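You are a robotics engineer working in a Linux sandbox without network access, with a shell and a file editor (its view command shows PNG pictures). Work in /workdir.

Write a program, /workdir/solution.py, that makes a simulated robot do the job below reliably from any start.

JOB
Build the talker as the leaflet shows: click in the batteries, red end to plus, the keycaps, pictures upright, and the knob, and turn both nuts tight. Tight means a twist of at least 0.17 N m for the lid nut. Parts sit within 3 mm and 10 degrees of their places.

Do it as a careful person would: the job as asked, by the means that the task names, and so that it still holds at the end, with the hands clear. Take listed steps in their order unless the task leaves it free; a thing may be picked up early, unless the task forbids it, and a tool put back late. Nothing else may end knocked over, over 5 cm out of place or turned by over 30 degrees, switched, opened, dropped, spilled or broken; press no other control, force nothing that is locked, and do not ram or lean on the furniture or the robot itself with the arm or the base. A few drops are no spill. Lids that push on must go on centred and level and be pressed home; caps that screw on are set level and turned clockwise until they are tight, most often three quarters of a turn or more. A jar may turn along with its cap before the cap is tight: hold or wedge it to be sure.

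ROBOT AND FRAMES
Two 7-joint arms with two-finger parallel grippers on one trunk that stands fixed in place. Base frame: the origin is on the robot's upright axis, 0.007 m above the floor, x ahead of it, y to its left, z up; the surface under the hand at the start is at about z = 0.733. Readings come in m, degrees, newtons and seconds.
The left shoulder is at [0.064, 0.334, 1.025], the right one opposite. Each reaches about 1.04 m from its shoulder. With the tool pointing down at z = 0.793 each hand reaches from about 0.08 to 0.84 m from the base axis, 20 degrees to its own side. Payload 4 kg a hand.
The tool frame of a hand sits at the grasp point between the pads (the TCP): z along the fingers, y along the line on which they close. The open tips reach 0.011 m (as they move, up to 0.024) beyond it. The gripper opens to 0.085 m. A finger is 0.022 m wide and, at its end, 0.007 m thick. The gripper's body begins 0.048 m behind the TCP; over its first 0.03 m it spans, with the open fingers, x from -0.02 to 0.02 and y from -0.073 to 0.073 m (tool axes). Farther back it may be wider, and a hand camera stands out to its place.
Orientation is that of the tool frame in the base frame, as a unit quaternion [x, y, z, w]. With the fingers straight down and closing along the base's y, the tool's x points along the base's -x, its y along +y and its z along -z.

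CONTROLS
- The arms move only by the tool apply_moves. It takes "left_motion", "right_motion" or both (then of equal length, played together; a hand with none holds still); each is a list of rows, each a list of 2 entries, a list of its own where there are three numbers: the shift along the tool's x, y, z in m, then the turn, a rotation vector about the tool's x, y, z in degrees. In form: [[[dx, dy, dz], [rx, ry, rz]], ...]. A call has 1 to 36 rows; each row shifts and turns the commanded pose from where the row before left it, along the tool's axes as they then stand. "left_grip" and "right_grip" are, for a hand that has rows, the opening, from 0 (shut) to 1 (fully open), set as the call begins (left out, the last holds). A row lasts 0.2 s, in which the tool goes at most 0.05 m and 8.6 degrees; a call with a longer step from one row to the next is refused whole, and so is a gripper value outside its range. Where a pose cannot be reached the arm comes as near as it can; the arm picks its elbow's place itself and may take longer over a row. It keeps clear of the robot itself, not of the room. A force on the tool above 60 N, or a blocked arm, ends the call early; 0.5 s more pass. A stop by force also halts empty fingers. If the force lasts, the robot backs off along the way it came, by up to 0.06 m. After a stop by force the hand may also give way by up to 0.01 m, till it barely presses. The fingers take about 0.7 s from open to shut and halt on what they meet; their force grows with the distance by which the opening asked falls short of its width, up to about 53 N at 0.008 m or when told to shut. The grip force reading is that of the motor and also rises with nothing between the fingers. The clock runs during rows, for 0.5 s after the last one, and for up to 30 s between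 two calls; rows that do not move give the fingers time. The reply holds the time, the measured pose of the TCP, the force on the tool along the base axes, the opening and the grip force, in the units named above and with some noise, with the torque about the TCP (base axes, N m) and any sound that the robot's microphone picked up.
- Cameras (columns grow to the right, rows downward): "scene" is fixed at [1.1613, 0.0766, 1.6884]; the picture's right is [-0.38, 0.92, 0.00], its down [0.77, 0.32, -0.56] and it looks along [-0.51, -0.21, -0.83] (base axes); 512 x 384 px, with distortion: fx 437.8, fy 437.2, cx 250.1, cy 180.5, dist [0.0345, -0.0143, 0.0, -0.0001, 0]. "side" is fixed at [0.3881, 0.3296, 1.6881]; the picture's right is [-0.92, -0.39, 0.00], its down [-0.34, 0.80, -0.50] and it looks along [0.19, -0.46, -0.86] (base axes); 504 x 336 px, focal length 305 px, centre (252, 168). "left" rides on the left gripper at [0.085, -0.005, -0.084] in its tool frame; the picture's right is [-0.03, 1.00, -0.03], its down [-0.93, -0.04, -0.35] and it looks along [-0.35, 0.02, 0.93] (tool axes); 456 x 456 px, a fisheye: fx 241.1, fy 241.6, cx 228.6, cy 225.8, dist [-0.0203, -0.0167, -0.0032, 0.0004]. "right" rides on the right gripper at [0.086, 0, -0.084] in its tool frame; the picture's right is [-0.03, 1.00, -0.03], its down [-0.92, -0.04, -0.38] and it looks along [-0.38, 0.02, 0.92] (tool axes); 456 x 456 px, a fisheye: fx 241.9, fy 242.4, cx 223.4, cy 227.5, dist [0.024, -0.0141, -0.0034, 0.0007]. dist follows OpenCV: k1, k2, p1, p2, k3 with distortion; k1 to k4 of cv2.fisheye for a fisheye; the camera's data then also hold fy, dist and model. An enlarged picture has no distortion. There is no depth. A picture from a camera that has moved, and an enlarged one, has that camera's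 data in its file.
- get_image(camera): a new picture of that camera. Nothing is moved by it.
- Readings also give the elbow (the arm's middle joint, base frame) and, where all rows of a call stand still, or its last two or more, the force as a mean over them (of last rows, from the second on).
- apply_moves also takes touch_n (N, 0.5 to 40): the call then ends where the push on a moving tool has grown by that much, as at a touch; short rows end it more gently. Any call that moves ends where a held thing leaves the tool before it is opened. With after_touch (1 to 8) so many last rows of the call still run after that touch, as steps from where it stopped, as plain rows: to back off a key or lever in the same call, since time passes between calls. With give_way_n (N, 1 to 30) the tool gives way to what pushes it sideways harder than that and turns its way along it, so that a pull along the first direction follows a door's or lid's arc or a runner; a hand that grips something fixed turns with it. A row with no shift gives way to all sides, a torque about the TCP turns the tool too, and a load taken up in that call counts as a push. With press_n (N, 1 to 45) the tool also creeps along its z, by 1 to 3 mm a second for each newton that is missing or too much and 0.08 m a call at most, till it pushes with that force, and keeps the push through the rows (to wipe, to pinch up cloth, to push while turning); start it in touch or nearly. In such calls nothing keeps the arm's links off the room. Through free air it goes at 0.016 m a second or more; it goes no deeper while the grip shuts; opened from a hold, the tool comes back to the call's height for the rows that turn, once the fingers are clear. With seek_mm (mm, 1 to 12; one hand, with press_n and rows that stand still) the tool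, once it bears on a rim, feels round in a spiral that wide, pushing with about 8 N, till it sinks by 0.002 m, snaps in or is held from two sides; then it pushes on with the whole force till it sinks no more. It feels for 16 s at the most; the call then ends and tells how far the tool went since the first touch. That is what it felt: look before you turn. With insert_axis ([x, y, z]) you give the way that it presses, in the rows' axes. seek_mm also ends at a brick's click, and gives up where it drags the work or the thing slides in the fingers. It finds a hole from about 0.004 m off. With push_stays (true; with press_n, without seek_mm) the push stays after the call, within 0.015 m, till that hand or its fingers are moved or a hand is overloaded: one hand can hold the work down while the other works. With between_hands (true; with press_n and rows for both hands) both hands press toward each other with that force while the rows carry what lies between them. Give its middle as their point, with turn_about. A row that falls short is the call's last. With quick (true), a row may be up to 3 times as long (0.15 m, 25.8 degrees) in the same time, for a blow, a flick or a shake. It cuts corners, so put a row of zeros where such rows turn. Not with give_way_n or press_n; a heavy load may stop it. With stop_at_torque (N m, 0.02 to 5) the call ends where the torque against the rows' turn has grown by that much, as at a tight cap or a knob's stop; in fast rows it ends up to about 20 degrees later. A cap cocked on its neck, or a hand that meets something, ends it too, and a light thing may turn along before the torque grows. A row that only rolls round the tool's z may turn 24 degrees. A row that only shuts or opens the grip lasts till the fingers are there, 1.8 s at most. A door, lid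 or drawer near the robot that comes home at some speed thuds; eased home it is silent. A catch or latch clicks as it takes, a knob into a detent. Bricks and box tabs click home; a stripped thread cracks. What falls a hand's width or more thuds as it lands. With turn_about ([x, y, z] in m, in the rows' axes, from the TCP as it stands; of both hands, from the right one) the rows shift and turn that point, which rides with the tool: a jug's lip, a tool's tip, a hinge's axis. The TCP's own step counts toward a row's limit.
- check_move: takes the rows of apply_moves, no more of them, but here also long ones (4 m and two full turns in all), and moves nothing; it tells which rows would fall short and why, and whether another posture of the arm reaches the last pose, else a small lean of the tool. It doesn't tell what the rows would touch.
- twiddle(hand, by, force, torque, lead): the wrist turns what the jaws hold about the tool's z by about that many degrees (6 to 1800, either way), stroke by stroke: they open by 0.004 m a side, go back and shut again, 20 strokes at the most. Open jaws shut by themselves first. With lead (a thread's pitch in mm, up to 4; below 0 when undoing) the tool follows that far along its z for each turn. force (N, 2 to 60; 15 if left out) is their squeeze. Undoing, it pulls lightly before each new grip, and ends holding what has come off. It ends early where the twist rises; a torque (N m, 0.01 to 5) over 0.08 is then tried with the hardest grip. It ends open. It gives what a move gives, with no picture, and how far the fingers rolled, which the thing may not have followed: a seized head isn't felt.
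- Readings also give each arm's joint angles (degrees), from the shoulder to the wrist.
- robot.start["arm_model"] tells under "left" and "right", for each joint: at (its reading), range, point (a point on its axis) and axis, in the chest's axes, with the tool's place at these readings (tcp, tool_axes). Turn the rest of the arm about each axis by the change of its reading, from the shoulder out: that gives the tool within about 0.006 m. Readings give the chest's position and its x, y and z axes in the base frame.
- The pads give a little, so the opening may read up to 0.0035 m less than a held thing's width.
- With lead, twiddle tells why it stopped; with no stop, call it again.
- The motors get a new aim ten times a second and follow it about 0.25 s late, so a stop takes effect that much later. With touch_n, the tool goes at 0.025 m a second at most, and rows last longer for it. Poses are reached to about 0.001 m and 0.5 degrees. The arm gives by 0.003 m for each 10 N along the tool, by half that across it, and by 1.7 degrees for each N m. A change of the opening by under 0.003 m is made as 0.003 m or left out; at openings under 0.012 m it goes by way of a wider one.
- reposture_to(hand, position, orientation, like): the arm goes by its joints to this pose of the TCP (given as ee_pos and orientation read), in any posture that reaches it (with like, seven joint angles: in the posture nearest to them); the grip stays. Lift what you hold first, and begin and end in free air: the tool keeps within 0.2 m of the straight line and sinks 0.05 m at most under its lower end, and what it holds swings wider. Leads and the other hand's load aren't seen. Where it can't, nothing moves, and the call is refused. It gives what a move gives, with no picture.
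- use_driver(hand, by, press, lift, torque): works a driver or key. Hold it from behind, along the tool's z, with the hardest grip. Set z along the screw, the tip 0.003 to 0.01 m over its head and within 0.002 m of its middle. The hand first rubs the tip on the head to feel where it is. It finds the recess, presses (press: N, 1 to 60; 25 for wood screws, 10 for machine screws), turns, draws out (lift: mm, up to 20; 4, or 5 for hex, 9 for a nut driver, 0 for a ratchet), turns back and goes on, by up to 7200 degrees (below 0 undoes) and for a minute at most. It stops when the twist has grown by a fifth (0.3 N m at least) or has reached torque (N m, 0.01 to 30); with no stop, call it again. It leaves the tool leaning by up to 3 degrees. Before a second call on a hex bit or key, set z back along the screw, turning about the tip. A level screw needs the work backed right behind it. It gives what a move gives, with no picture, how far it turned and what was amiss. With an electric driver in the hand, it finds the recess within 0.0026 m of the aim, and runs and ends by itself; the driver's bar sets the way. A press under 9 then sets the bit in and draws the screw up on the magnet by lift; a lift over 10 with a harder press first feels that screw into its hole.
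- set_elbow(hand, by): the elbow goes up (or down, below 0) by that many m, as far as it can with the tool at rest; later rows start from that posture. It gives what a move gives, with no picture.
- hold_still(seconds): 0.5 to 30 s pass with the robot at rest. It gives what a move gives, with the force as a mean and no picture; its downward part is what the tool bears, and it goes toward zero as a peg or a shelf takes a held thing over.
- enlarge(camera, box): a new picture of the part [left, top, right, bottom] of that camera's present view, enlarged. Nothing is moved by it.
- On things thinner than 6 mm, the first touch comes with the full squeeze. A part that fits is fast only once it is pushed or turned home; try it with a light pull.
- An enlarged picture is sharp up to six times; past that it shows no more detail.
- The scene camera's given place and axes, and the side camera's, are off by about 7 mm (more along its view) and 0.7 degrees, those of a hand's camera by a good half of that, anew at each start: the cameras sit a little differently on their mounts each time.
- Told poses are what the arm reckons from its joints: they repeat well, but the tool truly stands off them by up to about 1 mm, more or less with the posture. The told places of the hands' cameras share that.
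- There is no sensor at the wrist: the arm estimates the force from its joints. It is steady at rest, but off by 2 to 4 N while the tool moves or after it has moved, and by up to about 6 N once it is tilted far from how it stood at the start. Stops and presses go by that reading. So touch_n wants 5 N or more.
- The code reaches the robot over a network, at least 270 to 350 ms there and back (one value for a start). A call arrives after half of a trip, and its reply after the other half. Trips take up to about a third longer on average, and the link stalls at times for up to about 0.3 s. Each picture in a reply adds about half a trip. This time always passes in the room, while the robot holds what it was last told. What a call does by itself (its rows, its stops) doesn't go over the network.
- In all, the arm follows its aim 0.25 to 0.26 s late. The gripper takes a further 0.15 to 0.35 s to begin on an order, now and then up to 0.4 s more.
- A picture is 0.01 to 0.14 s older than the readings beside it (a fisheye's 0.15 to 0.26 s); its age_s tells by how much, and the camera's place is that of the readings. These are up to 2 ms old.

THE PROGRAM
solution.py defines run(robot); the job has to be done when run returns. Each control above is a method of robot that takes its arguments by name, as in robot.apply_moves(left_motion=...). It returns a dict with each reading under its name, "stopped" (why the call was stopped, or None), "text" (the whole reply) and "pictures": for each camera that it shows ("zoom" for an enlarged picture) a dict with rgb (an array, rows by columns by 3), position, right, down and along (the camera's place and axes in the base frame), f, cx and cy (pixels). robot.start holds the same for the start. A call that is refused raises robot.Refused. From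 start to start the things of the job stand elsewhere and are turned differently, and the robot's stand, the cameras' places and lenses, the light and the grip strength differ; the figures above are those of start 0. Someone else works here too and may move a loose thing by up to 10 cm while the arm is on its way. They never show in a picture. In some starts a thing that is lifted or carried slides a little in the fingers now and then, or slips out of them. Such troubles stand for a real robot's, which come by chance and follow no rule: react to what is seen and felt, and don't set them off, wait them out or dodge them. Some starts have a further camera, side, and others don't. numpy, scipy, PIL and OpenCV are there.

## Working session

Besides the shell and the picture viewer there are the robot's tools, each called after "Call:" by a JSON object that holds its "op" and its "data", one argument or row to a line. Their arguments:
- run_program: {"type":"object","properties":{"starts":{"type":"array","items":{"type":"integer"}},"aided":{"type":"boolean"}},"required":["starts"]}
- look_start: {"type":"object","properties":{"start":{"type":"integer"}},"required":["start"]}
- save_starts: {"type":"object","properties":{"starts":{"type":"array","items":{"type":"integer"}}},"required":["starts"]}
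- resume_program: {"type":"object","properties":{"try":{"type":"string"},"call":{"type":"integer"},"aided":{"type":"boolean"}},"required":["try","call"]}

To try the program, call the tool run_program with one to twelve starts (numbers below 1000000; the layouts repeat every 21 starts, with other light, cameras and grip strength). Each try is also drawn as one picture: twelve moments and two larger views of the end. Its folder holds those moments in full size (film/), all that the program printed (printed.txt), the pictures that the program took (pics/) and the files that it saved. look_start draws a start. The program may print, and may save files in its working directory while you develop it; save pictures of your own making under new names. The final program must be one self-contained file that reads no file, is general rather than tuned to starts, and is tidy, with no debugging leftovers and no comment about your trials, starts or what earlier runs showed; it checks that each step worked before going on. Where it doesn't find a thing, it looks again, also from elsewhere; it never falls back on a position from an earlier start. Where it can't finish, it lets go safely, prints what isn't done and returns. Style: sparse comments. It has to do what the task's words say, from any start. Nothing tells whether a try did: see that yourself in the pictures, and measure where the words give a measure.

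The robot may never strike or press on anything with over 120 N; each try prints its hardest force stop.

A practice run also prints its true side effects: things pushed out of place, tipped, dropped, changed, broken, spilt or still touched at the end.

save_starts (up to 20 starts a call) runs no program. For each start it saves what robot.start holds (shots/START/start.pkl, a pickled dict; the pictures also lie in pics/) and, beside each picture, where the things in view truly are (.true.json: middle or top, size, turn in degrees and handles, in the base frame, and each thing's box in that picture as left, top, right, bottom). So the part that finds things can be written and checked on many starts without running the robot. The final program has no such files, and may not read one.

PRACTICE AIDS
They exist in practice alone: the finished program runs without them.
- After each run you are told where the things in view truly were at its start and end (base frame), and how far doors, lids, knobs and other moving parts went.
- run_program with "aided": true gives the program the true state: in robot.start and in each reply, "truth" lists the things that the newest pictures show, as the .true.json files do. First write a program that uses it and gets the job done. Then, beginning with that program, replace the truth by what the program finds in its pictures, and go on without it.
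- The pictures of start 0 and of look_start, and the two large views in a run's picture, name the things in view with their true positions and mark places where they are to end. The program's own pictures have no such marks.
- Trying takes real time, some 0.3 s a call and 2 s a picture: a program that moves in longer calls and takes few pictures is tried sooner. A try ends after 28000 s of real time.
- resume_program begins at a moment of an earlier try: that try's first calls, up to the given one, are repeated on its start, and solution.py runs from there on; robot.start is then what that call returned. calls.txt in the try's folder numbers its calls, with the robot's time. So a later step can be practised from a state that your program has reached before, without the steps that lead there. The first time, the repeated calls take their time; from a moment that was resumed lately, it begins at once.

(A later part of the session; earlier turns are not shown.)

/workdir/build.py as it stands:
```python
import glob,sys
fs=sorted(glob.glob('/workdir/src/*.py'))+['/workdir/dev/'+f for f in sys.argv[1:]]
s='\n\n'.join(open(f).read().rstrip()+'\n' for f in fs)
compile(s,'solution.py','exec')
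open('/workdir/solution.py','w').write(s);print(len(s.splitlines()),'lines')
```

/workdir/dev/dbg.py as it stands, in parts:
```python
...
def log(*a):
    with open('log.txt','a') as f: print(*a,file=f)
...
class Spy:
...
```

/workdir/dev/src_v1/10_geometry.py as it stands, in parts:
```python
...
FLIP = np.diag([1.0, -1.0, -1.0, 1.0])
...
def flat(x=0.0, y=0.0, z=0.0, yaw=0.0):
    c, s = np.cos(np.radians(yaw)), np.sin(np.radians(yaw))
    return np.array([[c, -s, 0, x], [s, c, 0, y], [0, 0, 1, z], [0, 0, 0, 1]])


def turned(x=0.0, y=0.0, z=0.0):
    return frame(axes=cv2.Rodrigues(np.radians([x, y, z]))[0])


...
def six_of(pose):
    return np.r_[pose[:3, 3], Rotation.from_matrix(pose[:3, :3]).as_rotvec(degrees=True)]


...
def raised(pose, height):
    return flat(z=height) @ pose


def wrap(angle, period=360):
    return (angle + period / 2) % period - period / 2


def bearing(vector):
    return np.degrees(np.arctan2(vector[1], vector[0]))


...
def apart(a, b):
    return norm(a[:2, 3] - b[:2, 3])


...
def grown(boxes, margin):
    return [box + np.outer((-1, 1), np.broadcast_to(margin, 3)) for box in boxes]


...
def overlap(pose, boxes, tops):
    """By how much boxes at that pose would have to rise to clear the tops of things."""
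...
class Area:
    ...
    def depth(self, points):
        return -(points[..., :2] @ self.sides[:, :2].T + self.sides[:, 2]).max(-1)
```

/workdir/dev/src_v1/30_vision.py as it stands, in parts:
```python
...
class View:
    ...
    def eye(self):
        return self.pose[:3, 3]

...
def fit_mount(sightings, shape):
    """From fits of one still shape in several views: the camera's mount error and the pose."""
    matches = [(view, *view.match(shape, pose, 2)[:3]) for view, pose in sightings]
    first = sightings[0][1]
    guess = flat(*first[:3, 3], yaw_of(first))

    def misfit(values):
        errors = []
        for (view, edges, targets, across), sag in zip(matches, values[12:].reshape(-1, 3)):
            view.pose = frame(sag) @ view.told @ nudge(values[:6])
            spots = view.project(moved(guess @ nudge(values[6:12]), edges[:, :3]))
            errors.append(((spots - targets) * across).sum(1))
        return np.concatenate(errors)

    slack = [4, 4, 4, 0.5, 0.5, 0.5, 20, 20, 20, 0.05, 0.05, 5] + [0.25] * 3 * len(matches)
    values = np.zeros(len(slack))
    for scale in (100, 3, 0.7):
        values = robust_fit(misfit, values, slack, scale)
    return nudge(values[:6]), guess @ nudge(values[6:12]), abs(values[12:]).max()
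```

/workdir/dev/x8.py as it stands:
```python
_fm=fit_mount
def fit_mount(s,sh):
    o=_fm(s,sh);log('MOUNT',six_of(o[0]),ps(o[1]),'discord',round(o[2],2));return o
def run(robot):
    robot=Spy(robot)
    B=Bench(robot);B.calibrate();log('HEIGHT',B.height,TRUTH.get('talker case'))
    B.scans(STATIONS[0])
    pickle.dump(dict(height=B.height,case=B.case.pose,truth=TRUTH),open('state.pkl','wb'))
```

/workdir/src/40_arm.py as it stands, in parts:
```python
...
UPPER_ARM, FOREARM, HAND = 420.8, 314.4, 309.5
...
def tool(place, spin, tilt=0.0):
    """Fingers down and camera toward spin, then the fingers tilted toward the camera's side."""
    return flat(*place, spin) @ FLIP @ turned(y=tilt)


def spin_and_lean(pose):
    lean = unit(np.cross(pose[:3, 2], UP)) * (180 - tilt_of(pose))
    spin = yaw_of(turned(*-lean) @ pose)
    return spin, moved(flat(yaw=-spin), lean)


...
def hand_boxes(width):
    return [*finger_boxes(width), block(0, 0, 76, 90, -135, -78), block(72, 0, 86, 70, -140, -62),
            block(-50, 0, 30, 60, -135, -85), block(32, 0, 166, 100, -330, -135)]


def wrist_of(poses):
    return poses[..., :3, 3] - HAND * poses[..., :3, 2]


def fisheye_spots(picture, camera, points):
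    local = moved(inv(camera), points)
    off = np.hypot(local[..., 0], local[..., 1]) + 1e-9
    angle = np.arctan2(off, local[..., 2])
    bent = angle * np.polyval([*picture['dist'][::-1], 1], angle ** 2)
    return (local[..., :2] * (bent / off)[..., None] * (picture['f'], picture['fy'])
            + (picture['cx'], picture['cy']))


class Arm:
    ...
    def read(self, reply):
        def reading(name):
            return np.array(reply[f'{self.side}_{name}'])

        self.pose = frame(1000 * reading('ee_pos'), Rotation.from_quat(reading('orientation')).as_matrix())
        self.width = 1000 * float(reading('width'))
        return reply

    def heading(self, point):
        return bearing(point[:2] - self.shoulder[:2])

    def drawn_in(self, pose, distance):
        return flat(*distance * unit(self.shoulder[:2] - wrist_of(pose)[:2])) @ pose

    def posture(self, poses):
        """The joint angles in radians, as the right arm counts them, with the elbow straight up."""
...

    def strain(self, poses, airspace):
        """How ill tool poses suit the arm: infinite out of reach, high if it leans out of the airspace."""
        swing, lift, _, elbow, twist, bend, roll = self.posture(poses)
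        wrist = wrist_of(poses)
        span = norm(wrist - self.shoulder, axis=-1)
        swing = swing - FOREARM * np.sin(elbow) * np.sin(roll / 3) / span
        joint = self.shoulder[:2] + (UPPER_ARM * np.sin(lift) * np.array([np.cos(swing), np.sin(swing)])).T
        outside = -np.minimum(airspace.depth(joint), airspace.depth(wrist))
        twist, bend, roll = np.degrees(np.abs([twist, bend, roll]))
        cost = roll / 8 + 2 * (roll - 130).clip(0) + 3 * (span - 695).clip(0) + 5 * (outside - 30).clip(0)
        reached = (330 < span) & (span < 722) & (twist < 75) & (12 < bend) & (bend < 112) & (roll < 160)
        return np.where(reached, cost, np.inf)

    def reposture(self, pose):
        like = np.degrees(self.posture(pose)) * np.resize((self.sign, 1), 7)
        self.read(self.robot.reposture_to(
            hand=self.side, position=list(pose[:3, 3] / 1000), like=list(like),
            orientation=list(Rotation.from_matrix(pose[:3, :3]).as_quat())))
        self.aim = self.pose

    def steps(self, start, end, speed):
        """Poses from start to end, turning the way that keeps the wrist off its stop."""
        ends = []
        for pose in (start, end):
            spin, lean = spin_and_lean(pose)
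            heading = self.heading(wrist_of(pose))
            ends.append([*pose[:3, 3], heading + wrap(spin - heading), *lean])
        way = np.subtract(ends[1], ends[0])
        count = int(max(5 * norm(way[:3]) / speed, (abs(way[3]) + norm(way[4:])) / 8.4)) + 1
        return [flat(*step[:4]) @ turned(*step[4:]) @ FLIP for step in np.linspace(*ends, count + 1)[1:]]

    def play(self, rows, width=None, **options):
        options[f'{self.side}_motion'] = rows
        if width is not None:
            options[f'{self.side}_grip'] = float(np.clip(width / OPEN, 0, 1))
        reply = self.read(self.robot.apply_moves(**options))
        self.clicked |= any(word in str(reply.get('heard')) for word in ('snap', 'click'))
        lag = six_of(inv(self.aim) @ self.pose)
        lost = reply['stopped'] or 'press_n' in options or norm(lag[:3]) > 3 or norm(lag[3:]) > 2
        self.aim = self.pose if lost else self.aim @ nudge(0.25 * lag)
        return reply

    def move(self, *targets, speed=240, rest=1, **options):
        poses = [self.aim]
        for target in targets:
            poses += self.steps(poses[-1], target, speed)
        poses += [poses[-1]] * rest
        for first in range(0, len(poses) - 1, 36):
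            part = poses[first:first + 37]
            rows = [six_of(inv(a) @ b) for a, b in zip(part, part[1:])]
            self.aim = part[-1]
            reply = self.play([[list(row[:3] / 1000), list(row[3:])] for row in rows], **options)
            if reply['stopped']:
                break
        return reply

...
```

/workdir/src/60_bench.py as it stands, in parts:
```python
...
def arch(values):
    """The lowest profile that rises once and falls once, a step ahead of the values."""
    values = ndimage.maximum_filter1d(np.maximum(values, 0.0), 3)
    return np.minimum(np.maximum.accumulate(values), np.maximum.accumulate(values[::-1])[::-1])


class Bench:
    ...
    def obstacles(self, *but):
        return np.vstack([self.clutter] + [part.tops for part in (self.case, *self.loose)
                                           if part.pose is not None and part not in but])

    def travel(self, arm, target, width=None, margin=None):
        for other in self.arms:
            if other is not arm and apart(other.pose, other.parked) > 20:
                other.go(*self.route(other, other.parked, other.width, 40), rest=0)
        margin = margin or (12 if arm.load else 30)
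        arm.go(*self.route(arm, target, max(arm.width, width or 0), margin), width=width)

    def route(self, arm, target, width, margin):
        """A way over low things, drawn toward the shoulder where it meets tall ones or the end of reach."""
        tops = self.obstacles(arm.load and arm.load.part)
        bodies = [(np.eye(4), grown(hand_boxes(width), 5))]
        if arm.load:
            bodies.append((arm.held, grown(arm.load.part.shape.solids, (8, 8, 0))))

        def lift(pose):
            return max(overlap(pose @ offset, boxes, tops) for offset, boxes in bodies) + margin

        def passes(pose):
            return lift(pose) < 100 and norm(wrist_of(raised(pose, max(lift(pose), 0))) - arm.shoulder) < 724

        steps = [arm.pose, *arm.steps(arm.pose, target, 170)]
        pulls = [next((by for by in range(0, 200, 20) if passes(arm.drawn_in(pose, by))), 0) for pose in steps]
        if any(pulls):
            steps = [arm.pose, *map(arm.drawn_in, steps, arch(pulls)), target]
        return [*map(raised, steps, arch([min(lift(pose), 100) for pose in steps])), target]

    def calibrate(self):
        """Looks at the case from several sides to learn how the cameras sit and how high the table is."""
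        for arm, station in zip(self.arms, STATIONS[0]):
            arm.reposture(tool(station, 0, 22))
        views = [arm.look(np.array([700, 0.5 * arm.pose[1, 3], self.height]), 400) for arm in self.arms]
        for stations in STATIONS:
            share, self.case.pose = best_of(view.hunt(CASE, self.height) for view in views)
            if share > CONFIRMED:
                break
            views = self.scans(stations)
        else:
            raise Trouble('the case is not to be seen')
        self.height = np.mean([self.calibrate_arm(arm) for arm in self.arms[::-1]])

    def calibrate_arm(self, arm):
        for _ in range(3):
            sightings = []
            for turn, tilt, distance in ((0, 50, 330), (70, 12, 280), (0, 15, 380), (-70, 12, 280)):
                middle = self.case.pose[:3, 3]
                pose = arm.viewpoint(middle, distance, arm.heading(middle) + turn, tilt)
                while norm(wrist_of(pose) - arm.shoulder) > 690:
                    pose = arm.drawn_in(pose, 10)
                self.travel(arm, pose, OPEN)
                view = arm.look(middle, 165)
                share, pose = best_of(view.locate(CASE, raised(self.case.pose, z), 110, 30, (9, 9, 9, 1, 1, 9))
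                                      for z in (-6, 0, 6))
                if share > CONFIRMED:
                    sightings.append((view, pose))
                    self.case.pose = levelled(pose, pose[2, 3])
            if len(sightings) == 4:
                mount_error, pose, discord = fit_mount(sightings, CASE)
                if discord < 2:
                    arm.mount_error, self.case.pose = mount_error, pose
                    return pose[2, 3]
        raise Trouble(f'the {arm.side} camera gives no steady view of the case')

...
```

```bash
cd /workdir && cut -c1-200 runs/021_start15/log.txt; wc -l src/*
```

```text
3 9.8 (7) repos r [509.70 -300.60 1169.80 yaw -0.05 tilt 21.90] F [-0.4, 0.5, 1.2] M [-0.01, 0.24, 0.01] w 85.1 0.2 j3,7 3.4 -4.7 0.082 -0.332  
4 17.4 (11) repos l [509.80 210.70 1169.80 yaw 0.14 tilt 21.90] F [0.9, -1.8, -0.5] M [0.2, 0.01, 0.04] w 85.1 0.0 j3,7 3.9 -20.1 0.099 0.319  
   hunt CASE q=0.61 [618.62 166.76 739.76 yaw 170.74 tilt 0.00]
   hunt CASE q=0.64 [619.52 173.52 732.04 yaw 171.17 tilt 0.00]
7 37.1 (36) apply r motion=10 [340.60 -270.20 959.70 yaw 0.00 tilt 0.16] F [0.1, -0.6, 0.8] M [0.15, 0.04, 0.13] w 85.1 0.0 j3,7 -1.1 -12.1 0.086 -0.33  
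8 42.2 (39) apply l motion=11 grip=1.0 [504.40 209.40 930.40 yaw -15.87 tilt 50.02] F [-0.2, -1.1, 0.2] M [0.08, -0.06, 0.21] w 85.1 0.0 j3,7 20.3 -13.3 0.172 0.27  
   fit1 CASE q=0.85 [629.43 171.19 727.29 yaw 170.22 tilt 0.21] d [-10.14   0.78   1.25  -0.12  -0.17  -0.95]
   fit2 CASE q=0.60 [625.40 174.19 733.27 yaw 170.15 tilt 0.47] d [-5.7  -1.56  1.23 -0.   -0.47 -1.02]
   fit3 CASE q=0.60 [622.43 175.50 735.77 yaw 170.32 tilt 0.37] d [-2.57 -2.41 -2.27 -0.26  0.27 -0.85]
10 48.5 (44) apply l motion=16 grip=1.0 [635.80 183.60 910.00 yaw 54.31 tilt 12.01] F [0.1, 0.1, -0.4] M [0.1, -0.02, 0.07] w 85.1 0.0 j3,7 57.2 -48.8 0.294 0.093  
   fit4 CASE q=0.58 [623.07 167.76 722.33 yaw 170.24 tilt 0.06] d [5.68 4.47 1.04 0.04 0.04 0.02]
   fit5 CASE q=0.81 [625.88 170.27 727.14 yaw 170.24 tilt 0.22] d [ 3.33  1.51 -0.15  0.19  0.11  0.02]
   fit6 CASE q=0.54 [629.29 169.52 733.72 yaw 170.21 tilt 0.09] d [-0.15  1.67  0.43 -0.08  0.04 -0.01]
12 54.0 (49) apply l motion=12 grip=1.0 [650.30 168.00 1008.60 yaw -15.77 tilt 14.97] F [-0.8, -1.2, -1.6] M [0.06, -0.15, 0.08] w 85.1 0.0 j3,7 38.2 18.2 0.264 0.191  
   fit7 CASE q=0.61 [618.28 173.13 722.43 yaw 170.38 tilt 0.78] d [ 7.98 -1.52  1.29  0.32  0.71  0.14]
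   fit8 CASE q=0.91 [621.47 173.46 726.88 yaw 170.26 tilt 0.25] d [ 4.89 -2.4  -0.26  0.06 -0.24  0.02]
   fit9 CASE q=0.62 [621.43 175.16 734.14 yaw 170.26 tilt 0.42] d [ 5.21 -4.06  1.   -0.3   0.28  0.03]
14 59.5 (54) apply l motion=12 grip=1.0 [625.30 159.50 909.50 yaw -85.39 tilt 12.04] F [-0.3, 0.5, 0.6] M [-0.06, 0.0, 0.12] w 85.1 0.0 j3,7 16.7 88.5 0.33 0.241  
   fit10 CASE q=0.65 [620.43 179.13 722.56 yaw 170.28 tilt 0.50] d [ 1.98 -5.41  1.67  0.42 -0.27  0.02]
   fit11 CASE q=0.89 [622.53 179.15 726.98 yaw 170.25 tilt 0.31] d [-0.08 -5.78  0.1  -0.19 -0.24 -0.01]
   fit12 CASE q=0.67 [624.68 178.89 731.79 yaw 170.12 tilt 0.90] d [-2.25 -5.89 -1.09 -0.9  -0.03 -0.14]
MOUNT [ -2.36   0.11 -13.44   0.19  -0.07  -0.31] [625.85 175.37 739.87 yaw 170.54 tilt 0.01] discord 0.11
16 65.5 (59) apply l motion=14 [341.00 270.10 960.70 yaw -0.00 tilt 0.26] F [-0.9, 1.0, -0.4] M [-0.13, -0.1, 0.06] w 85.1 0.0 j3,7 44.3 -8.2 0.082 0.312  
17 69.5 (62) apply r motion=16 grip=1.0 [547.30 89.60 933.80 yaw 41.96 tilt 50.00] F [-0.6, 1.1, 1.4] M [-0.41, -0.04, -0.13] w 85.1 0.1 j3,7 22.1 -43.0 0.192 -0.146  
   fit13 CASE q=0.88 [626.11 172.49 736.11 yaw 171.07 tilt 0.38] d [-0.73  2.8   2.25  0.38 -0.1   0.53]
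   fit14 CASE q=0.57 [623.36 171.74 741.44 yaw 170.47 tilt 1.49] d [ 1.85  3.99  1.57  1.27 -0.79 -0.06]
   fit15 CASE q=0.53 [623.61 171.49 744.87 yaw 170.75 tilt 0.91] d [ 1.57  4.2  -1.    0.52  0.76  0.2 ]
19 76.7 (68) apply r motion=16 grip=1.0 [558.00 134.80 912.30 yaw 111.48 tilt 11.72] F [0.6, -0.1, 0.9] M [-0.04, 0.01, 0.02] w 85.1 0.1 j3,7 -70.9 51.6 0.426 -0.196  
   fit16 CASE q=0.65 [627.83 173.31 732.54 yaw 171.18 tilt 1.13] d [-1.57 -1.08  2.42  1.03 -0.48  0.12]
   fit17 CASE q=0.86 [628.31 174.16 736.58 yaw 171.14 tilt 0.25] d [-1.92 -2.    0.47  0.22  0.11  0.07]
   fit18 CASE q=0.67 [625.12 176.37 741.51 yaw 171.17 tilt 0.17] d [ 1.57 -3.68 -0.6   0.17 -0.01  0.1 ]
21 82.0 (73) apply r motion=12 grip=1.0 [598.40 130.50 1010.60 yaw 41.49 tilt 14.84] F [-1.3, 0.1, 0.5] M [-0.16, -0.14, -0.04] w 85.1 0.0 j3,7 -59.6 -16.9 0.381 -0.189  
   fit19 CASE q=0.61 [626.80 173.60 729.99 yaw 171.18 tilt 0.46] d [ 1.4   0.79 -0.59  0.39 -0.25  0.04]
   fit20 CASE q=0.88 [624.94 172.05 736.60 yaw 171.17 tilt 0.26] d [ 3.01  2.6   0.02  0.23 -0.11  0.03]
   fit21 CASE q=0.62 [627.77 173.22 744.51 yaw 171.15 tilt 0.46] d [ 0.39  1.01  1.93 -0.46 -0.02  0.01]
23 87.6 (78) apply r motion=12 grip=1.0 [586.00 107.50 913.40 yaw -28.28 tilt 12.12] F [-1.4, 0.3, 0.8] M [0.01, -0.12, 0.16] w 85.1 0.2 j3,7 -42.5 -87.8 0.372 -0.133  
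   fit22 CASE q=0.63 [619.40 175.08 732.24 yaw 171.14 tilt 0.48] d [ 5.94 -2.14  1.63  0.31 -0.37 -0.03]
   fit23 CASE q=0.87 [621.56 174.72 736.92 yaw 171.18 tilt 0.18] d [ 3.75 -2.12  0.32 -0.08 -0.17  0.01]
   fit24 CASE q=0.69 [620.80 174.88 740.83 yaw 171.30 tilt 1.79] d [ 4.52 -2.16 -1.77 -1.21 -1.32  0.11]
MOUNT [-2.09 -1.15 -2.    0.2  -0.07  0.29] [625.39 175.36 738.44 yaw 170.85 tilt 0.01] discord 0.2
HEIGHT 739.1532580757641 [{'name': 'talker case', 'centre': [0.626, 0.175, 0.761], 'size': [0.216, 0.18, 0.043], 'yaw': 171.0, 'tilt': 0, 'foot_top_z': [0.74, 0.783]}]
25 94.2 (83) apply r motion=18 grip=1.0 [511.20 -300.20 1169.70 yaw -0.15 tilt 22.15] F [-1.9, -0.2, 1.3] M [-0.14, -0.21, 0.12] w 85.1 0.1 j3,7 -82.0 -23.5 0.108 -0.427  
scan 1 (91)
39 103.7 (93) apply r motion=11 [339.90 -270.20 959.80 yaw -0.11 tilt 0.23] F [-0.6, 0.5, 1.3] M [-0.04, -0.18, 0.19] w 85.1 0.1 j3,7 -79.1 -35.5 0.122 -0.432  
40 106.9 (94) apply l motion=12 grip=1.0 [510.20 209.50 1169.90 yaw -0.14 tilt 21.68] F [-0.3, -1.6, -0.7] M [0.16, -0.11, 0.21] w 85.1 0.1 j3,7 44.2 -14.6 0.093 0.291  
scan 2 (102)
  136 src/10_geometry.py
  195 src/20_shapes.py
  231 src/30_vision.py
  215 src/40_arm.py
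   58 src/50_parts.py
   95 src/60_bench.py
  930 total
```

```bash
cd /workdir && grep -h "j3,7" runs/013_*/log.txt | grep "grip=0.0" | sed -E 's/F \[.*j3,7/ /' | cut -c1-120; grep -h "j3,7" runs/012_*/log.txt | grep " l " | sed -E 's/F \[.*j3,7/ /' | cut -c1-320; python3 - <<'E'
import pickle
st=pickle.load(open('/workdir/shots/0/start.pkl','rb'))
for h in('left','right'):
    m=st['arm_model'][h];print({k:v for k,v in m.items() if k!='joints'} if 'joints' in m else m)
    for j in m.get('joints',[]): print(j)
E
```

```text
9 25.4 apply r motion=1 grip=0.0 [592.40 -168.00 764.80 yaw 72.18 tilt 0.26]   -14.4 43.7  
18 41.2 apply r motion=1 grip=0.0 [470.50 -593.60 760.60 yaw -31.58 tilt 0.16]   8.0 9.6  
37 68.5 apply r motion=1 grip=0.0 [439.30 -450.10 761.10 yaw -72.50 tilt 0.11]   18.0 -31.1  
55 97.2 apply r motion=1 grip=0.0 [813.00 -253.90 763.80 yaw 10.15 tilt 20.22]   4.6 10.5  
69 125.6 apply r motion=1 grip=0.0 [469.80 -479.70 766.10 yaw 0.23 tilt 0.11]   2.1 23.2  
84 148.7 apply r motion=1 grip=0.0 [787.80 -591.50 763.60 yaw -16.38 tilt 15.07]   18.3 12.5  
99 171.3 apply r motion=1 grip=0.0 [594.10 -457.20 759.60 yaw 123.38 tilt 0.00]   -11.7 127.2  
122 215.0 apply r motion=1 grip=0.0 [600.10 -643.10 760.00 yaw 86.76 tilt 0.00]   -20.8 104.4  
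139 242.1 apply l motion=1 grip=0.0 [621.90 124.50 761.10 yaw -48.31 tilt 0.11]   -7.5 23.1  
150 261.9 apply r motion=1 grip=0.0 [561.50 20.90 759.00 yaw -49.03 tilt 0.00]   11.7 -76.3  
166 287.5 apply r motion=1 grip=0.0 [566.60 -555.70 759.60 yaw -136.21 tilt 0.16]   29.8 -89.2  
182 312.7 apply r motion=1 grip=0.0 [528.60 -74.10 758.90 yaw 30.38 tilt 0.23]   -7.3 -4.7  
199 337.7 apply l motion=1 grip=0.0 [611.50 295.70 760.10 yaw -7.91 tilt 0.36]   2.5 6.7  
210 359.5 apply r motion=1 grip=0.0 [561.40 20.40 759.40 yaw 172.32 tilt 0.11]   -38.0 114.2  
227 387.8 apply r motion=1 grip=0.0 [777.10 26.20 781.20 yaw 67.29 tilt 24.83]   -21.4 49.0  
4 9.7 repos l [379.80 280.00 950.50 yaw -0.23 tilt 0.23]   2.8 -7.7  
53 103.8 apply l motion=18 [561.60 10.10 966.10 yaw -89.99 tilt 50.05]   -34.8 100.9  
55 106.6 apply l motion=4 [559.60 27.00 926.50 yaw -91.94 tilt 67.56]   -46.6 125.2 {'stopped': 'stopped in row 4 (left hand): the arm was blocked (upper arm on something outside); the commanded pose is now the measured one', 'stops so far': 1, 'stopped in row 4 (left hand)': 'the arm was blocked (upper arm on somethin
{'at': [44.02, 17.59, 1.59, 88.08, -0.49, 74.36, 137.63], 'range': [[-175.0, 175.0], [-126.0, 126.0], [-175.0, 175.0], [2.0, 145.0], [-175.0, 175.0], [-117.0, 117.0], [-175.0, 175.0]], 'point': [[0.06, 0.33, -0.1284], [0.0637, 0.3339, 0.0], [0.1139, 0.2943, 0.2005], [0.1553, 0.2454, 0.401], [0.2992, 0.1054, 0.3447], [0.3744, 0.0366, 0.3161], [0.3743, 0.0365, 0.1487]], 'axis': [[0.0, 0.0, -1.0], [0.695, 0.719, 0.0], [0.2173, -0.21, 0.9533], [0.6757, 0.7371, 0.0084], [0.7113, -0.649, -0.27], [0.674, 0.7387, 0.0001], [-0.0002, 0.0004, -1.0]], 'slides': [False, False, False, False, False, False, False], 'tcp': [0.3743, 0.0365, 0.0066], 'tool_axes': [[-1.0, 0.0002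, 0.0002], [0.0002, 1.0, 0.0003], [-0.0002, 0.0004, -1.0]]}
{'at': [27.99, 26.38, 65.26, 80.95, -23.91, 87.56, -144.16], 'range': [[-175.0, 175.0], [-126.0, 126.0], [-175.0, 175.0], [2.0, 145.0], [-175.0, 175.0], [-117.0, 117.0], [-175.0, 175.0]], 'point': [[0.06, -0.33, -0.1284], [0.0625, -0.3347, 0.0], [0.1481, -0.2965, 0.1885], [0.234, -0.2478, 0.3744], [0.406, -0.3651, 0.3629], [0.4919, -0.4269, 0.3583], [0.4921, -0.4266, 0.1909]], 'axis': [[0.0, 0.0, 1.0], [-0.4693, 0.883, 0.0], [-0.3924, -0.2086, -0.8958], [0.522, 0.7514, -0.4036], [-0.8096, 0.5854, 0.0428], [0.586, 0.8103, 0.0014], [-0.0006, -0.0012, 1.0]], 'slides': [False, False, False, False, False, False, False], 'tcp': [0.4922, -0.4264, 0.0488], 'tool_axes': [[-1.0, 0.0005, -0.0006], [0.0005, 1.0, 0.0012], [0.0006, 0.0012, -1.0]]}
```

```bash
cd /workdir && python3 - <<'E'
import pickle
for s in (15,3,7,2,13,16,18):
    st=pickle.load(open(f'/workdir/shots/{s}/start.pkl','rb'))
    print(s,st['left_joint angles'],st['right_joint angles'],st['left_elbow'])
E
cat > dev/x9.py <<'E'
def run(robot):
    robot=Spy(robot)
    R=Arm(robot,'right');L=Arm(robot,'left')
    def J(A,o): log('    J',o[A.side+'_joint angles'],'nominal',np.degrees(A.posture(A.pose))*np.resize((A.sign,1),7))
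    def go(A,*p): J(A,A.move(tool(*p)))
    def el(A,by): 
        try: J(A,A.read(robot.set_elbow(hand=A.side,by=by)))
        except robot.Refused as e: log('refused',e)
    R.reposture(tool((430,-270,950),0));L.reposture(tool((340,270,960),0))
    seq=[((547,90,934),42,50),((558,135,912),111,12),((598,130,1010),42,15),((586,107,913),-28,12)]
    for p in seq: go(R,*p)
    el(R,0.2);el(R,0.2)
    for p in seq: go(R,*p)
    go(R,(510,-300,1170),0,22);el(R,0.2)
    go(R,(340,-270,960),0);el(R,0.2)
    go(R,(560,0,820),100);el(R,0.2)
    go(R,(340,-270,960),0)
    R.reposture(tool((340,-270,960),0))
    go(L,(560,-50,820),-120);el(L,0.2)
    go(L,(560,-50,820),60);el(L,0.2)
    go(L,(600,280,820),-90);el(L,0.2)
    go(L,(340,270,960),0)
    L.reposture(tool((560,-50,900),-120))
    L.reposture(tool((600,200,900),60))
E
python3 build.py dbg.py x9.py
```

```text
15 [26.9, 24.9, 54.3, 86.2, -20.3, 79.2, -151.3] [17.4, 22.8, -21.6, 79.1, 8.4, 79.7, 140.9] [0.2261, 0.2549, 1.4041]
3 [-17.7, 23.5, -43.6, 84.3, 16.3, 78.7, 153.3] [6.1, 22.7, -34.7, 82.8, 12.9, 78.5, 138.7] [0.2141, 0.3868, 1.4121]
7 [-29.5, 50.8, -77.1, 78.2, 49.1, 87.7, 136.8] [9.9, 20.2, -28.0, 78.7, 9.4, 83.4, 142.4] [0.335, 0.498, 1.295]
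2 [-2.5, 32.3, -41.9, 73.8, 21.1, 81.6, 142.0] [-38.1, 38.5, -82.1, 89.5, 38.2, 85.4, 134.5] [0.2799, 0.347, 1.383]
13 [56.5, 26.0, 10.3, 79.0, -4.6, 75.4, 134.0] [11.6, 15.3, 46.9, 89.9, -11.2, 79.7, -143.8] [0.167, 0.1779, 1.4021]
16 [0.3, 20.4, -37.9, 85.2, 12.6, 78.8, 141.2] [39.2, 28.2, 66.6, 93.9, -26.6, 75.7, -148.2] [0.2031, 0.3359, 1.421]
18 [-14.3, 29.2, -44.5, 88.5, 21.2, 71.0, 146.4] [-7.7, 27.9, -40.7, 77.6, 18.0, 80.9, 147.4] [0.253, 0.3868, 1.3939]
1034 lines
```

Call:
{"op": "run_program", "data": {
  "starts": [15],
  "aided": true
}}

```text
start 15: the program ran to its end; ended at 118 s after 31 calls; force stops 0; side effects: none; picture: runs/022_start15/film.png
truly, at the start (base frame, m): talker case middle [0.626, 0.175, 0.761], turned 171.0 degrees; speaker middle [0.529, 0.349, 0.75], turned 91.0 degrees; switch board middle [0.772, -0.06, 0.749], turned -58.0 degrees; talker lid middle [0.684, 0.446, 0.759], turned -81.0 degrees; battery middle [0.667, -0.319, 0.747], turned -32.0 degrees; battery middle [0.808, 0.134, 0.747], turned -36.0 degrees; more keycap middle [0.446, 0.472, 0.748], turned 168.0 degrees; drink keycap middle [0.752, -0.23, 0.748], turned 12.0 degrees; eat keycap middle [0.823, -0.345, 0.748], turned -154.0 degrees; yes keycap middle [0.58, -0.214, 0.748], turned 116.0 degrees; no keycap middle [0.513, 0.672, 0.748], turned 121.0 degrees; help keycap middle [0.644, -0.139, 0.748], turned 4.0 degrees; lid nut middle [0.573, -0.153, 0.746], turned 133.0 degrees; lid nut middle [0.828, -0.183, 0.746], turned -101.0 degrees; volume knob middle [0.552, 0.423, 0.748], turned -90.0 degrees; battery rest middle [0.577, 0.01, 0.744], turned -60.0 degrees
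truly, at the end (base frame, m): talker case middle [0.626, 0.175, 0.761], turned 171.0 degrees; speaker middle [0.529, 0.349, 0.75], turned 91.0 degrees; switch board middle [0.772, -0.06, 0.749], turned -58.0 degrees; talker lid middle [0.684, 0.446, 0.759], turned -81.0 degrees; battery middle [0.667, -0.319, 0.747], turned -32.0 degrees; battery middle [0.808, 0.134, 0.747], turned -36.0 degrees; more keycap middle [0.446, 0.472, 0.748], turned 168.0 degrees; drink keycap middle [0.752, -0.23, 0.748], turned 12.0 degrees; eat keycap middle [0.823, -0.345, 0.748], turned -154.0 degrees; yes keycap middle [0.58, -0.214, 0.748], turned 116.0 degrees; no keycap middle [0.513, 0.672, 0.748], turned 121.0 degrees; help keycap middle [0.644, -0.139, 0.748], turned 4.0 degrees; lid nut middle [0.573, -0.153, 0.746], turned 133.0 degrees; lid nut middle [0.828, -0.183, 0.746], turned -101.0 degrees; volume knob middle [0.552, 0.423, 0.748], turned -90.0 degrees; battery rest middle [0.577, 0.01, 0.744], turned -60.0 degrees
```

```bash
cd /workdir && sed -E 's/F \[.*j3,7/ /' runs/022_start15/log.txt | cut -c1-260
```

```text
3 9.3 (5) repos r [429.70 -270.00 950.30 yaw 0.11 tilt 0.11]   1.3 -8.5 0.17 -0.316  
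4 17.4 (9) repos l [340.40 270.00 959.90 yaw 0.23 tilt 0.23]   7.7 -11.3 0.087 0.327  
5 20.8 (11) apply r motion=12 [547.80 89.90 934.10 yaw 41.93 tilt 50.05]   9.6 -24.6 0.214 -0.174  
    J [46.8, 31.3, 9.6, 112.2, 23.7, -14.5, -24.6] nominal [  40.04   31.2     0.    111.95 -173.85   13.25  175.22]
6 24.6 (13) apply r motion=14 [559.00 134.40 911.60 yaw 111.06 tilt 12.13]   -61.8 53.8 0.417 -0.193  
    J [22.3, 66.0, -61.8, 40.9, 43.9, 84.2, 53.8] nominal [ 37.7   56.04   0.    42.26 -11.85  78.4   75.41]
7 27.5 (14) apply r motion=10 [598.20 130.20 1010.50 yaw 41.98 tilt 15.05]   -48.0 -13.6 0.366 -0.183  
    J [26.9, 54.3, -48.0, 39.9, 41.0, 81.2, -13.6] nominal [40.46 48.16  0.   41.08 -0.16 75.72  1.51]
8 30.3 (15) apply r motion=10 [586.40 106.90 912.50 yaw -28.17 tilt 11.91]   -30.3 -84.6 0.356 -0.124  
    J [35.9, 59.3, -30.3, 40.4, 37.7, 83.3, -84.6] nominal [ 44.79  56.38   0.    41.33  11.56  78.83 -74.85]
9 32.2 (16) set_e r by=0.2 [586.70 106.60 912.70 yaw -28.16 tilt 11.94]   -6.0 -76.8 0.321 -0.095 {'right hand out of reach, approached as far as the arm can': 'row 1'} 
    J [42.8, 56.7, -6.0, 41.0, 16.8, 79.5, -76.8] nominal [ 44.78  56.48   0.    41.08  11.61  79.08 -74.81]
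10 33.4 (17) set_e r by=0.2 [586.70 106.50 912.50 yaw -28.16 tilt 11.94]   -6.1 -76.8 0.322 -0.095 {'right hand out of reach, approached as far as the arm can': 'row 1'} 
    J [42.8, 56.7, -6.1, 41.0, 16.8, 79.5, -76.8] nominal [ 44.77  56.47   0.    41.14  11.61  79.03 -74.81]
11 37.1 (19) apply r motion=14 [547.50 88.80 933.90 yaw 42.14 tilt 49.95]   34.7 -58.8 0.171 -0.118  
    J [63.9, 34.2, 34.7, 112.9, 51.5, -23.1, -58.8] nominal [  39.78   31.13    0.    112.05 -171.97   13.23  173.7 ]
12 41.1 (21) apply r motion=14 [558.00 134.20 911.50 yaw 111.05 tilt 11.97]   31.0 -94.4 0.304 -0.071  
    J [47.6, 57.3, 31.0, 43.3, 142.2, -83.1, -94.4] nominal [ 37.8   55.93   0.    42.47 -11.7   78.35  75.3 ]
13 44.0 (22) apply r motion=10 [598.30 130.10 1010.70 yaw 41.83 tilt 14.92]   49.6 -162.7 0.257 -0.058  
    J [55.5, 52.3, 49.6, 42.0, 138.2, -82.2, -162.7] nominal [40.31 48.31  0.   40.72 -0.49 76.07  1.59]
14 46.3 (23) apply r motion=10 [593.50 122.50 978.20 yaw 19.24 tilt 13.99]   107.6 -175.4 0.244 0.027 {'right hand out of reach, approached as far as the arm can': 'row 4 (row 4: joint 7 at its end (1 is at the shoulder); short by 0.01 m and 7.0 degrees)'} 
    J [64.7, 71.7, 107.6, 47.1, 90.9, -101.1, -175.4] nominal [ 42.71  48.81   0.    45.4    5.71  72.97 -24.52]
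15 49.5 (25) apply r motion=11 [509.70 -300.00 1171.10 yaw 0.24 tilt 22.26]   123.7 -133.8 0.21 -0.079  
    J [62.0, 43.2, 123.7, 86.5, 123.5, -100.4, -133.8] nominal [ 5.11  2.69  0.   85.    2.01 70.14 -5.19]
16 52.4 (27) set_e r by=0.2 [510.00 -299.50 1171.40 yaw 0.24 tilt 22.15]   85.7 -174.6 0.08 -0.279 {'right hand out of reach, approached as far as the arm can': 'row 1'} 
    J [80.5, 6.5, 85.7, 86.5, 171.6, -71.0, -174.6] nominal [ 5.19  2.82  0.   84.77  2.03 70.36 -5.26]
17 54.7 (28) apply r motion=7 [339.50 -270.20 960.40 yaw 0.23 tilt 0.36]   105.6 -143.7 0.097 -0.097  
    J [84.3, 33.1, 105.6, 122.1, 146.4, -71.1, -143.7] nominal [ 12.46   3.31   0.   120.44   0.43  56.21 -12.47]
18 56.7 (29) set_e r by=0.2 [340.70 -270.30 960.20 yaw 0.11 tilt 0.23]   90.9 -168.7 0.075 -0.222 {'right hand out of reach, approached as far as the arm can': 'row 1'} 
    J [88.2, 14.1, 90.9, 121.9, 163.8, -59.4, -168.7] nominal [ 12.24   3.54   0.   120.23   0.27  56.27 -12.28]
19 60.1 (31) apply r motion=13 [560.80 -0.90 819.50 yaw 99.82 tilt 0.00]   34.0 -94.1 0.288 -0.073  
    J [49.5, 54.3, 34.0, 70.0, 149.8, -64.4, -94.1] nominal [33.31 51.23  0.   69.14 -0.   59.62 66.51]
20 61.8 (32) set_e r by=0.2 [561.00 -0.60 820.30 yaw 99.82 tilt 0.16]   18.7 -102.6 0.309 -0.11 {'right hand out of reach, approached as far as the arm can': 'row 1'} 
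    J [42.4, 51.9, 18.7, 69.5, 163.3, -61.2, -102.6] nominal [33.39 51.27  0.   68.9   0.16 59.91 66.34]
21 65.3 (34) apply r motion=13 [340.50 -270.20 960.00 yaw -0.11 tilt 0.23]   94.1 -163.5 0.077 -0.197  
    J [87.9, 17.6, 94.1, 121.9, 159.9, -61.1, -163.5] nominal [ 11.98   3.66   0.   120.15  -0.06  56.41 -12.06]
22 80.8 (42) repos r [340.20 -269.40 959.80 yaw -0.00 tilt 0.26]   5.5 -11.7 0.087 -0.327  
23 84.8 (45) apply l motion=16 [558.70 -51.40 820.30 yaw -120.16 tilt 0.26]   -20.4 72.1 0.371 0.167  
    J [28.6, 56.7, -20.4, 60.5, 18.7, 65.5, 72.1] nominal [37.41 54.77 -0.   61.14  0.02 63.83 82.74]
24 86.3 (45) set_e l by=0.2 [558.60 -50.80 820.90 yaw -120.16 tilt 0.26]   -9.3 77.9 0.352 0.145 {'left hand out of reach, approached as far as the arm can': 'row 1'} 
    J [33.2, 55.2, -9.3, 61.0, 8.5, 64.1, 77.9] nominal [37.37 54.67 -0.   61.25  0.02 63.82 82.77]
25 91.8 (49) apply l motion=23 [558.60 -50.60 820.80 yaw 59.75 tilt 0.32]   31.0 -81.0 0.289 0.06  
    J [50.7, 56.9, 31.0, 62.1, -27.7, 67.4, -81.0] nominal [ 37.41  54.63  -0.    61.37   0.14  63.71 -97.22]
26 93.7 (50) set_e l by=0.2 [558.90 -50.80 821.10 yaw 59.59 tilt 0.32]   7.9 -92.8 0.324 0.11 {'left hand out of reach, approached as far as the arm can': 'row 1'} 
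    J [40.8, 54.7, 7.9, 61.4, -7.1, 64.1, -92.8] nominal [ 37.41  54.66  -0.    61.24   0.14  63.8  -97.06]
27 98.3 (52) apply l motion=19 [601.00 279.30 821.20 yaw -90.32 tilt 0.26]   -32.0 63.5 0.367 0.404  
    J [-12.4, 49.1, -32.0, 82.9, 28.8, 55.9, 63.5] nominal [ 5.32 44.47 -0.   83.65 -0.08 51.63 85.05]
28 99.9 (53) set_e l by=0.2 [601.20 278.90 821.30 yaw -90.16 tilt 0.26]   -15.9 74.1 0.36 0.356 {'left hand out of reach, approached as far as the arm can': 'row 1'} 
    J [-3.8, 45.9, -15.9, 83.2, 14.3, 52.6, 74.1] nominal [ 5.36 44.49 -0.   83.59 -0.07 51.67 84.85]
29 103.1 (55) apply l motion=12 [340.40 270.30 959.90 yaw -0.23 tilt 0.23]   -0.4 -11.6 0.085 0.33  
    J [11.4, 3.4, -0.4, 120.5, 0.0, 55.8, -11.6] nominal [ 12.07   3.34  -0.   120.53   0.06  55.91 -11.87]
30 108.9 (58) repos l [560.40 -49.90 899.20 yaw -119.90 tilt 0.23]   0.4 82.9 0.322 0.137  
31 117.7 (63) repos l [600.10 200.10 900.20 yaw 60.00 tilt 0.11]   1.2 -72.9 0.325 0.269  
```

```bash
cd /workdir && python3 - <<'E'
p='src/40_arm.py';s=open(p).read()
a=s.index('    def strain(self');b=s.index('    def play(self')
s=s[:a]+'''    def strain(self, poses, airspace):
        """How ill tool poses suit the arm: infinite out of reach, high where a joint leaves the
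        airspace or where the hand comes near the forearm's line, at which the wrist flips over."""
        swing, lift, _, elbow, twist, bend, roll = self.posture(poses)
        wrist = wrist_of(poses)
        span = norm(wrist - self.shoulder, axis=-1)
        swing = swing - FOREARM * np.sin(elbow) * np.sin(roll / 3) / span
        joint = self.shoulder[:2] + (UPPER_ARM * np.sin(lift) * np.array([np.cos(swing), np.sin(swing)])).T
        outside = -np.minimum(airspace.depth(joint), airspace.depth(wrist))
        slack = np.degrees(np.arccos(poses[..., 2, 2].clip(-1)) - lift - elbow)
        twist, bend, roll = np.degrees(np.abs([twist, bend, roll]))
        excess = np.array([2 * (roll - 130), 3 * (span - 695), 5 * (outside - 30), 8 * (12 - slack)])
        reached = (330 < span) & (span < 722) & (twist < 75) & (12 < bend) & (bend < 112) & (roll < 160)
        return np.where(reached, roll / 8 + excess.clip(0).sum(0), np.inf)

    def joints_for(self, pose):
        return np.degrees(self.posture(pose)) * np.resize((self.sign, 1), 7)

    def is_twisted(self):
        """Tells whether the wrist has flipped over or the elbow has sunk to one side."""
        sunk = (self.joints[2] + self.joints[6] / 3) * np.sin(np.radians(self.joints[1]))
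        return abs(self.joints[4] - self.joints_for(self.pose)[4]) > 90 or abs(sunk) > 30

    def reposture(self, pose):
        self.read(self.robot.reposture_to(
            hand=self.side, position=list(pose[:3, 3] / 1000), like=list(self.joints_for(pose)),
            orientation=list(Rotation.from_matrix(pose[:3, :3]).as_quat())))
        self.aim = self.pose

    def steps(self, start, end, speed):
        """Poses on the way: the wrist swings about the shoulder and rolls without passing its stop."""
        def values(pose):
            spin, lean = spin_and_lean(pose)
            way = (wrist_of(pose) - self.shoulder)[:2]
            return [bearing(way), norm(way), bearing(way) + wrap(spin - bearing(way)), pose[2, 3], *lean]

        def pose_of(heading, radius, spin, height, *lean):
            wrist = self.shoulder + radius * flat(yaw=heading)[:3, 0]
            pose = flat(*wrist, spin) @ turned(*lean) @ FLIP @ flat(z=HAND)
            return raised(pose, height - pose[2, 3])

        way = abs(np.subtract(values(end), values(start)))
        for count in itertools.count(int(max(5 * norm(end[:3, 3] - start[:3, 3]) / speed, way[2] / 8.4)) + 2):
            poses = [pose_of(*step) for step in np.linspace(values(start), values(end), count)]
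            if (norm(rows_of(poses), axis=2) < (0.049, 8.5)).all():
                return poses[1:]

'''+s[b:]
s=s.replace('''            rows = [six_of(inv(a) @ b) for a, b in zip(part, part[1:])]
            self.aim = part[-1]
            reply = self.play([[list(row[:3] / 1000), list(row[3:])] for row in rows], **options)
''','''            self.aim = part[-1]
            reply = self.play(rows_of(part), **options)
''')
s=s.replace('''def fisheye_spots(''','''def rows_of(poses):
    changes = np.array([six_of(inv(a) @ b) for a, b in zip(poses, poses[1:])])
    return (changes.reshape(-1, 2, 3) / [[1000], [1]]).tolist()


def fisheye_spots(''')
s=s.replace('''        self.width = 1000 * float(reading('width'))
''','''        self.width, self.joints = 1000 * float(reading('width')), reading('joint angles')
''')
open(p,'w').write(s)
p='src/30_vision.py';s=open(p).read()
s=s.replace('slack = [4, 4, 4, 0.5','slack = [4, 4, 9, 0.5')
open(p,'w').write(s)
p='src/60_bench.py';s=open(p).read()
a=s.index('    def travel(self');b=s.index('    def calibrate(self')
s=s[:a]+'''    def travel(self, arm, target, width=None, margin=None):
        for other in self.arms:
            if other is not arm and apart(other.pose, other.parked) > 20:
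                self.park(other)
        if arm.is_twisted() and not arm.load:
            self.park(arm)
        arm.go(*self.route(arm, target, width or 0, margin or (12 if arm.load else 30)), width=width)

    def park(self, arm):
        arm.move(*self.route(arm, arm.parked, 0, 40), rest=0)
        if arm.is_twisted() or abs(arm.joints[2]) > 30:
            arm.reposture(arm.parked)

    def route(self, arm, target, width, margin):
        """A way over low things, drawn toward the shoulder where it meets tall ones."""
        tops = self.obstacles(arm.load and arm.load.part)
        bodies = [(np.eye(4), grown(hand_boxes(max(arm.width, width)), 5))]
        if arm.load:
            bodies.append((arm.held, grown(arm.load.part.shape.solids, (8, 8, 0))))

        def lift(pose):
            return max(overlap(pose @ offset, boxes, tops) for offset, boxes in bodies) + margin

        def pull(pose):
            return next((by for by in range(0, 200, 20) if lift(arm.drawn_in(pose, by)) < 80), 0)

        steps = [arm.pose, *arm.steps(arm.pose, target, 170)]
        pulls = arch([pull(pose) for pose in steps])
        if pulls.any():
            steps = [arm.pose, *map(arm.drawn_in, steps, pulls), target]
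        return [*map(raised, steps, arch([min(lift(pose), 80) for pose in steps])), target]

'''+s[b:]
s=s.replace("((0, 50, 330), (70, 12, 280), (0, 15, 380), (-70, 12, 280))","((0, 15, 380), (60, 42, 300), (75, 8, 280), (-70, 8, 280))")
s=s.replace("arm.heading(middle) + turn, tilt","arm.heading(middle) + arm.sign * turn, tilt")
s=s.replace("for z in (-6, 0, 6))","for z in ((-4, 0, 4) if sightings else range(-20, 21, 4)))")
open(p,'w').write(s)
E
python3 build.py dbg.py x8.py
```

```text
1044 lines
```

Call:
{"op": "run_program", "data": {
  "starts": [3,2,7,13],
  "aided": true
}}

```text
start 3: the program ran to its end; ended at 135 s after 53 calls; force stops 0; side effects: none; picture: runs/023_start3/film.png
truly, at the start (base frame, m): 
truly, at the end (base frame, m):

start 2: the program ran to its end; ended at 133 s after 53 calls; force stops 0; side effects: none; picture: runs/023_start2/film.png
truly, at the start (base frame, m): 
truly, at the end (base frame, m):

start 7: the program ran to its end; ended at 133 s after 53 calls; force stops 0; side effects: none; picture: runs/023_start7/film.png
truly, at the start (base frame, m): 
truly, at the end (base frame, m):

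start 13: the program ran to its end; ended at 134 s after 53 calls; force stops 0; side effects: none; picture: runs/023_start13/film.png
truly, at the start (base frame, m): talker case middle [0.683, -0.251, 0.763], turned -113.0 degrees; speaker middle [0.479, -0.264, 0.752], turned -109.0 degrees; switch board middle [0.637, -0.498, 0.751], turned -92.0 degrees; talker lid middle [0.764, 0.049, 0.76], turned 166.0 degrees; battery middle [0.8, -0.387, 0.748], turned 60.0 degrees; battery middle [0.542, -0.227, 0.748], turned -6.0 degrees; more keycap middle [0.521, -0.515, 0.749], turned -75.0 degrees; drink keycap middle [0.566, -0.021, 0.749], turned -159.0 degrees; eat keycap middle [0.608, 0.235, 0.749], turned -46.0 degrees; yes keycap middle [0.535, -0.587, 0.749], turned -106.0 degrees; no keycap middle [0.519, -0.124, 0.749], turned 38.0 degrees; help keycap middle [0.637, -0.064, 0.749], turned -116.0 degrees; lid nut middle [0.675, -0.687, 0.747], turned 53.0 degrees; lid nut middle [0.404, -0.504, 0.747], turned -139.0 degrees; volume knob middle [0.461, -0.482, 0.75], turned -150.0 degrees; battery rest middle [0.491, -0.346, 0.745], turned 92.0 degrees
truly, at the end (base frame, m): talker case middle [0.683, -0.251, 0.763], turned -113.0 degrees; speaker middle [0.479, -0.264, 0.752], turned -109.0 degrees; switch board middle [0.637, -0.498, 0.751], turned -92.0 degrees; talker lid middle [0.764, 0.049, 0.76], turned 166.0 degrees; battery middle [0.8, -0.387, 0.748], turned 60.0 degrees; battery middle [0.542, -0.227, 0.748], turned -6.0 degrees; more keycap middle [0.521, -0.515, 0.749], turned -75.0 degrees; drink keycap middle [0.566, -0.021, 0.749], turned -159.0 degrees; eat keycap middle [0.608, 0.235, 0.749], turned -46.0 degrees; yes keycap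 middle [0.535, -0.587, 0.749], turned -106.0 degrees; no keycap middle [0.519, -0.124, 0.749], turned 38.0 degrees; help keycap middle [0.637, -0.064, 0.749], turned -116.0 degrees; lid nut middle [0.675, -0.687, 0.747], turned 53.0 degrees; lid nut middle [0.404, -0.504, 0.747], turned -139.0 degrees; volume knob middle [0.461, -0.482, 0.75], turned -150.0 degrees; battery rest middle [0.491, -0.346, 0.745], turned 92.0 degrees
```

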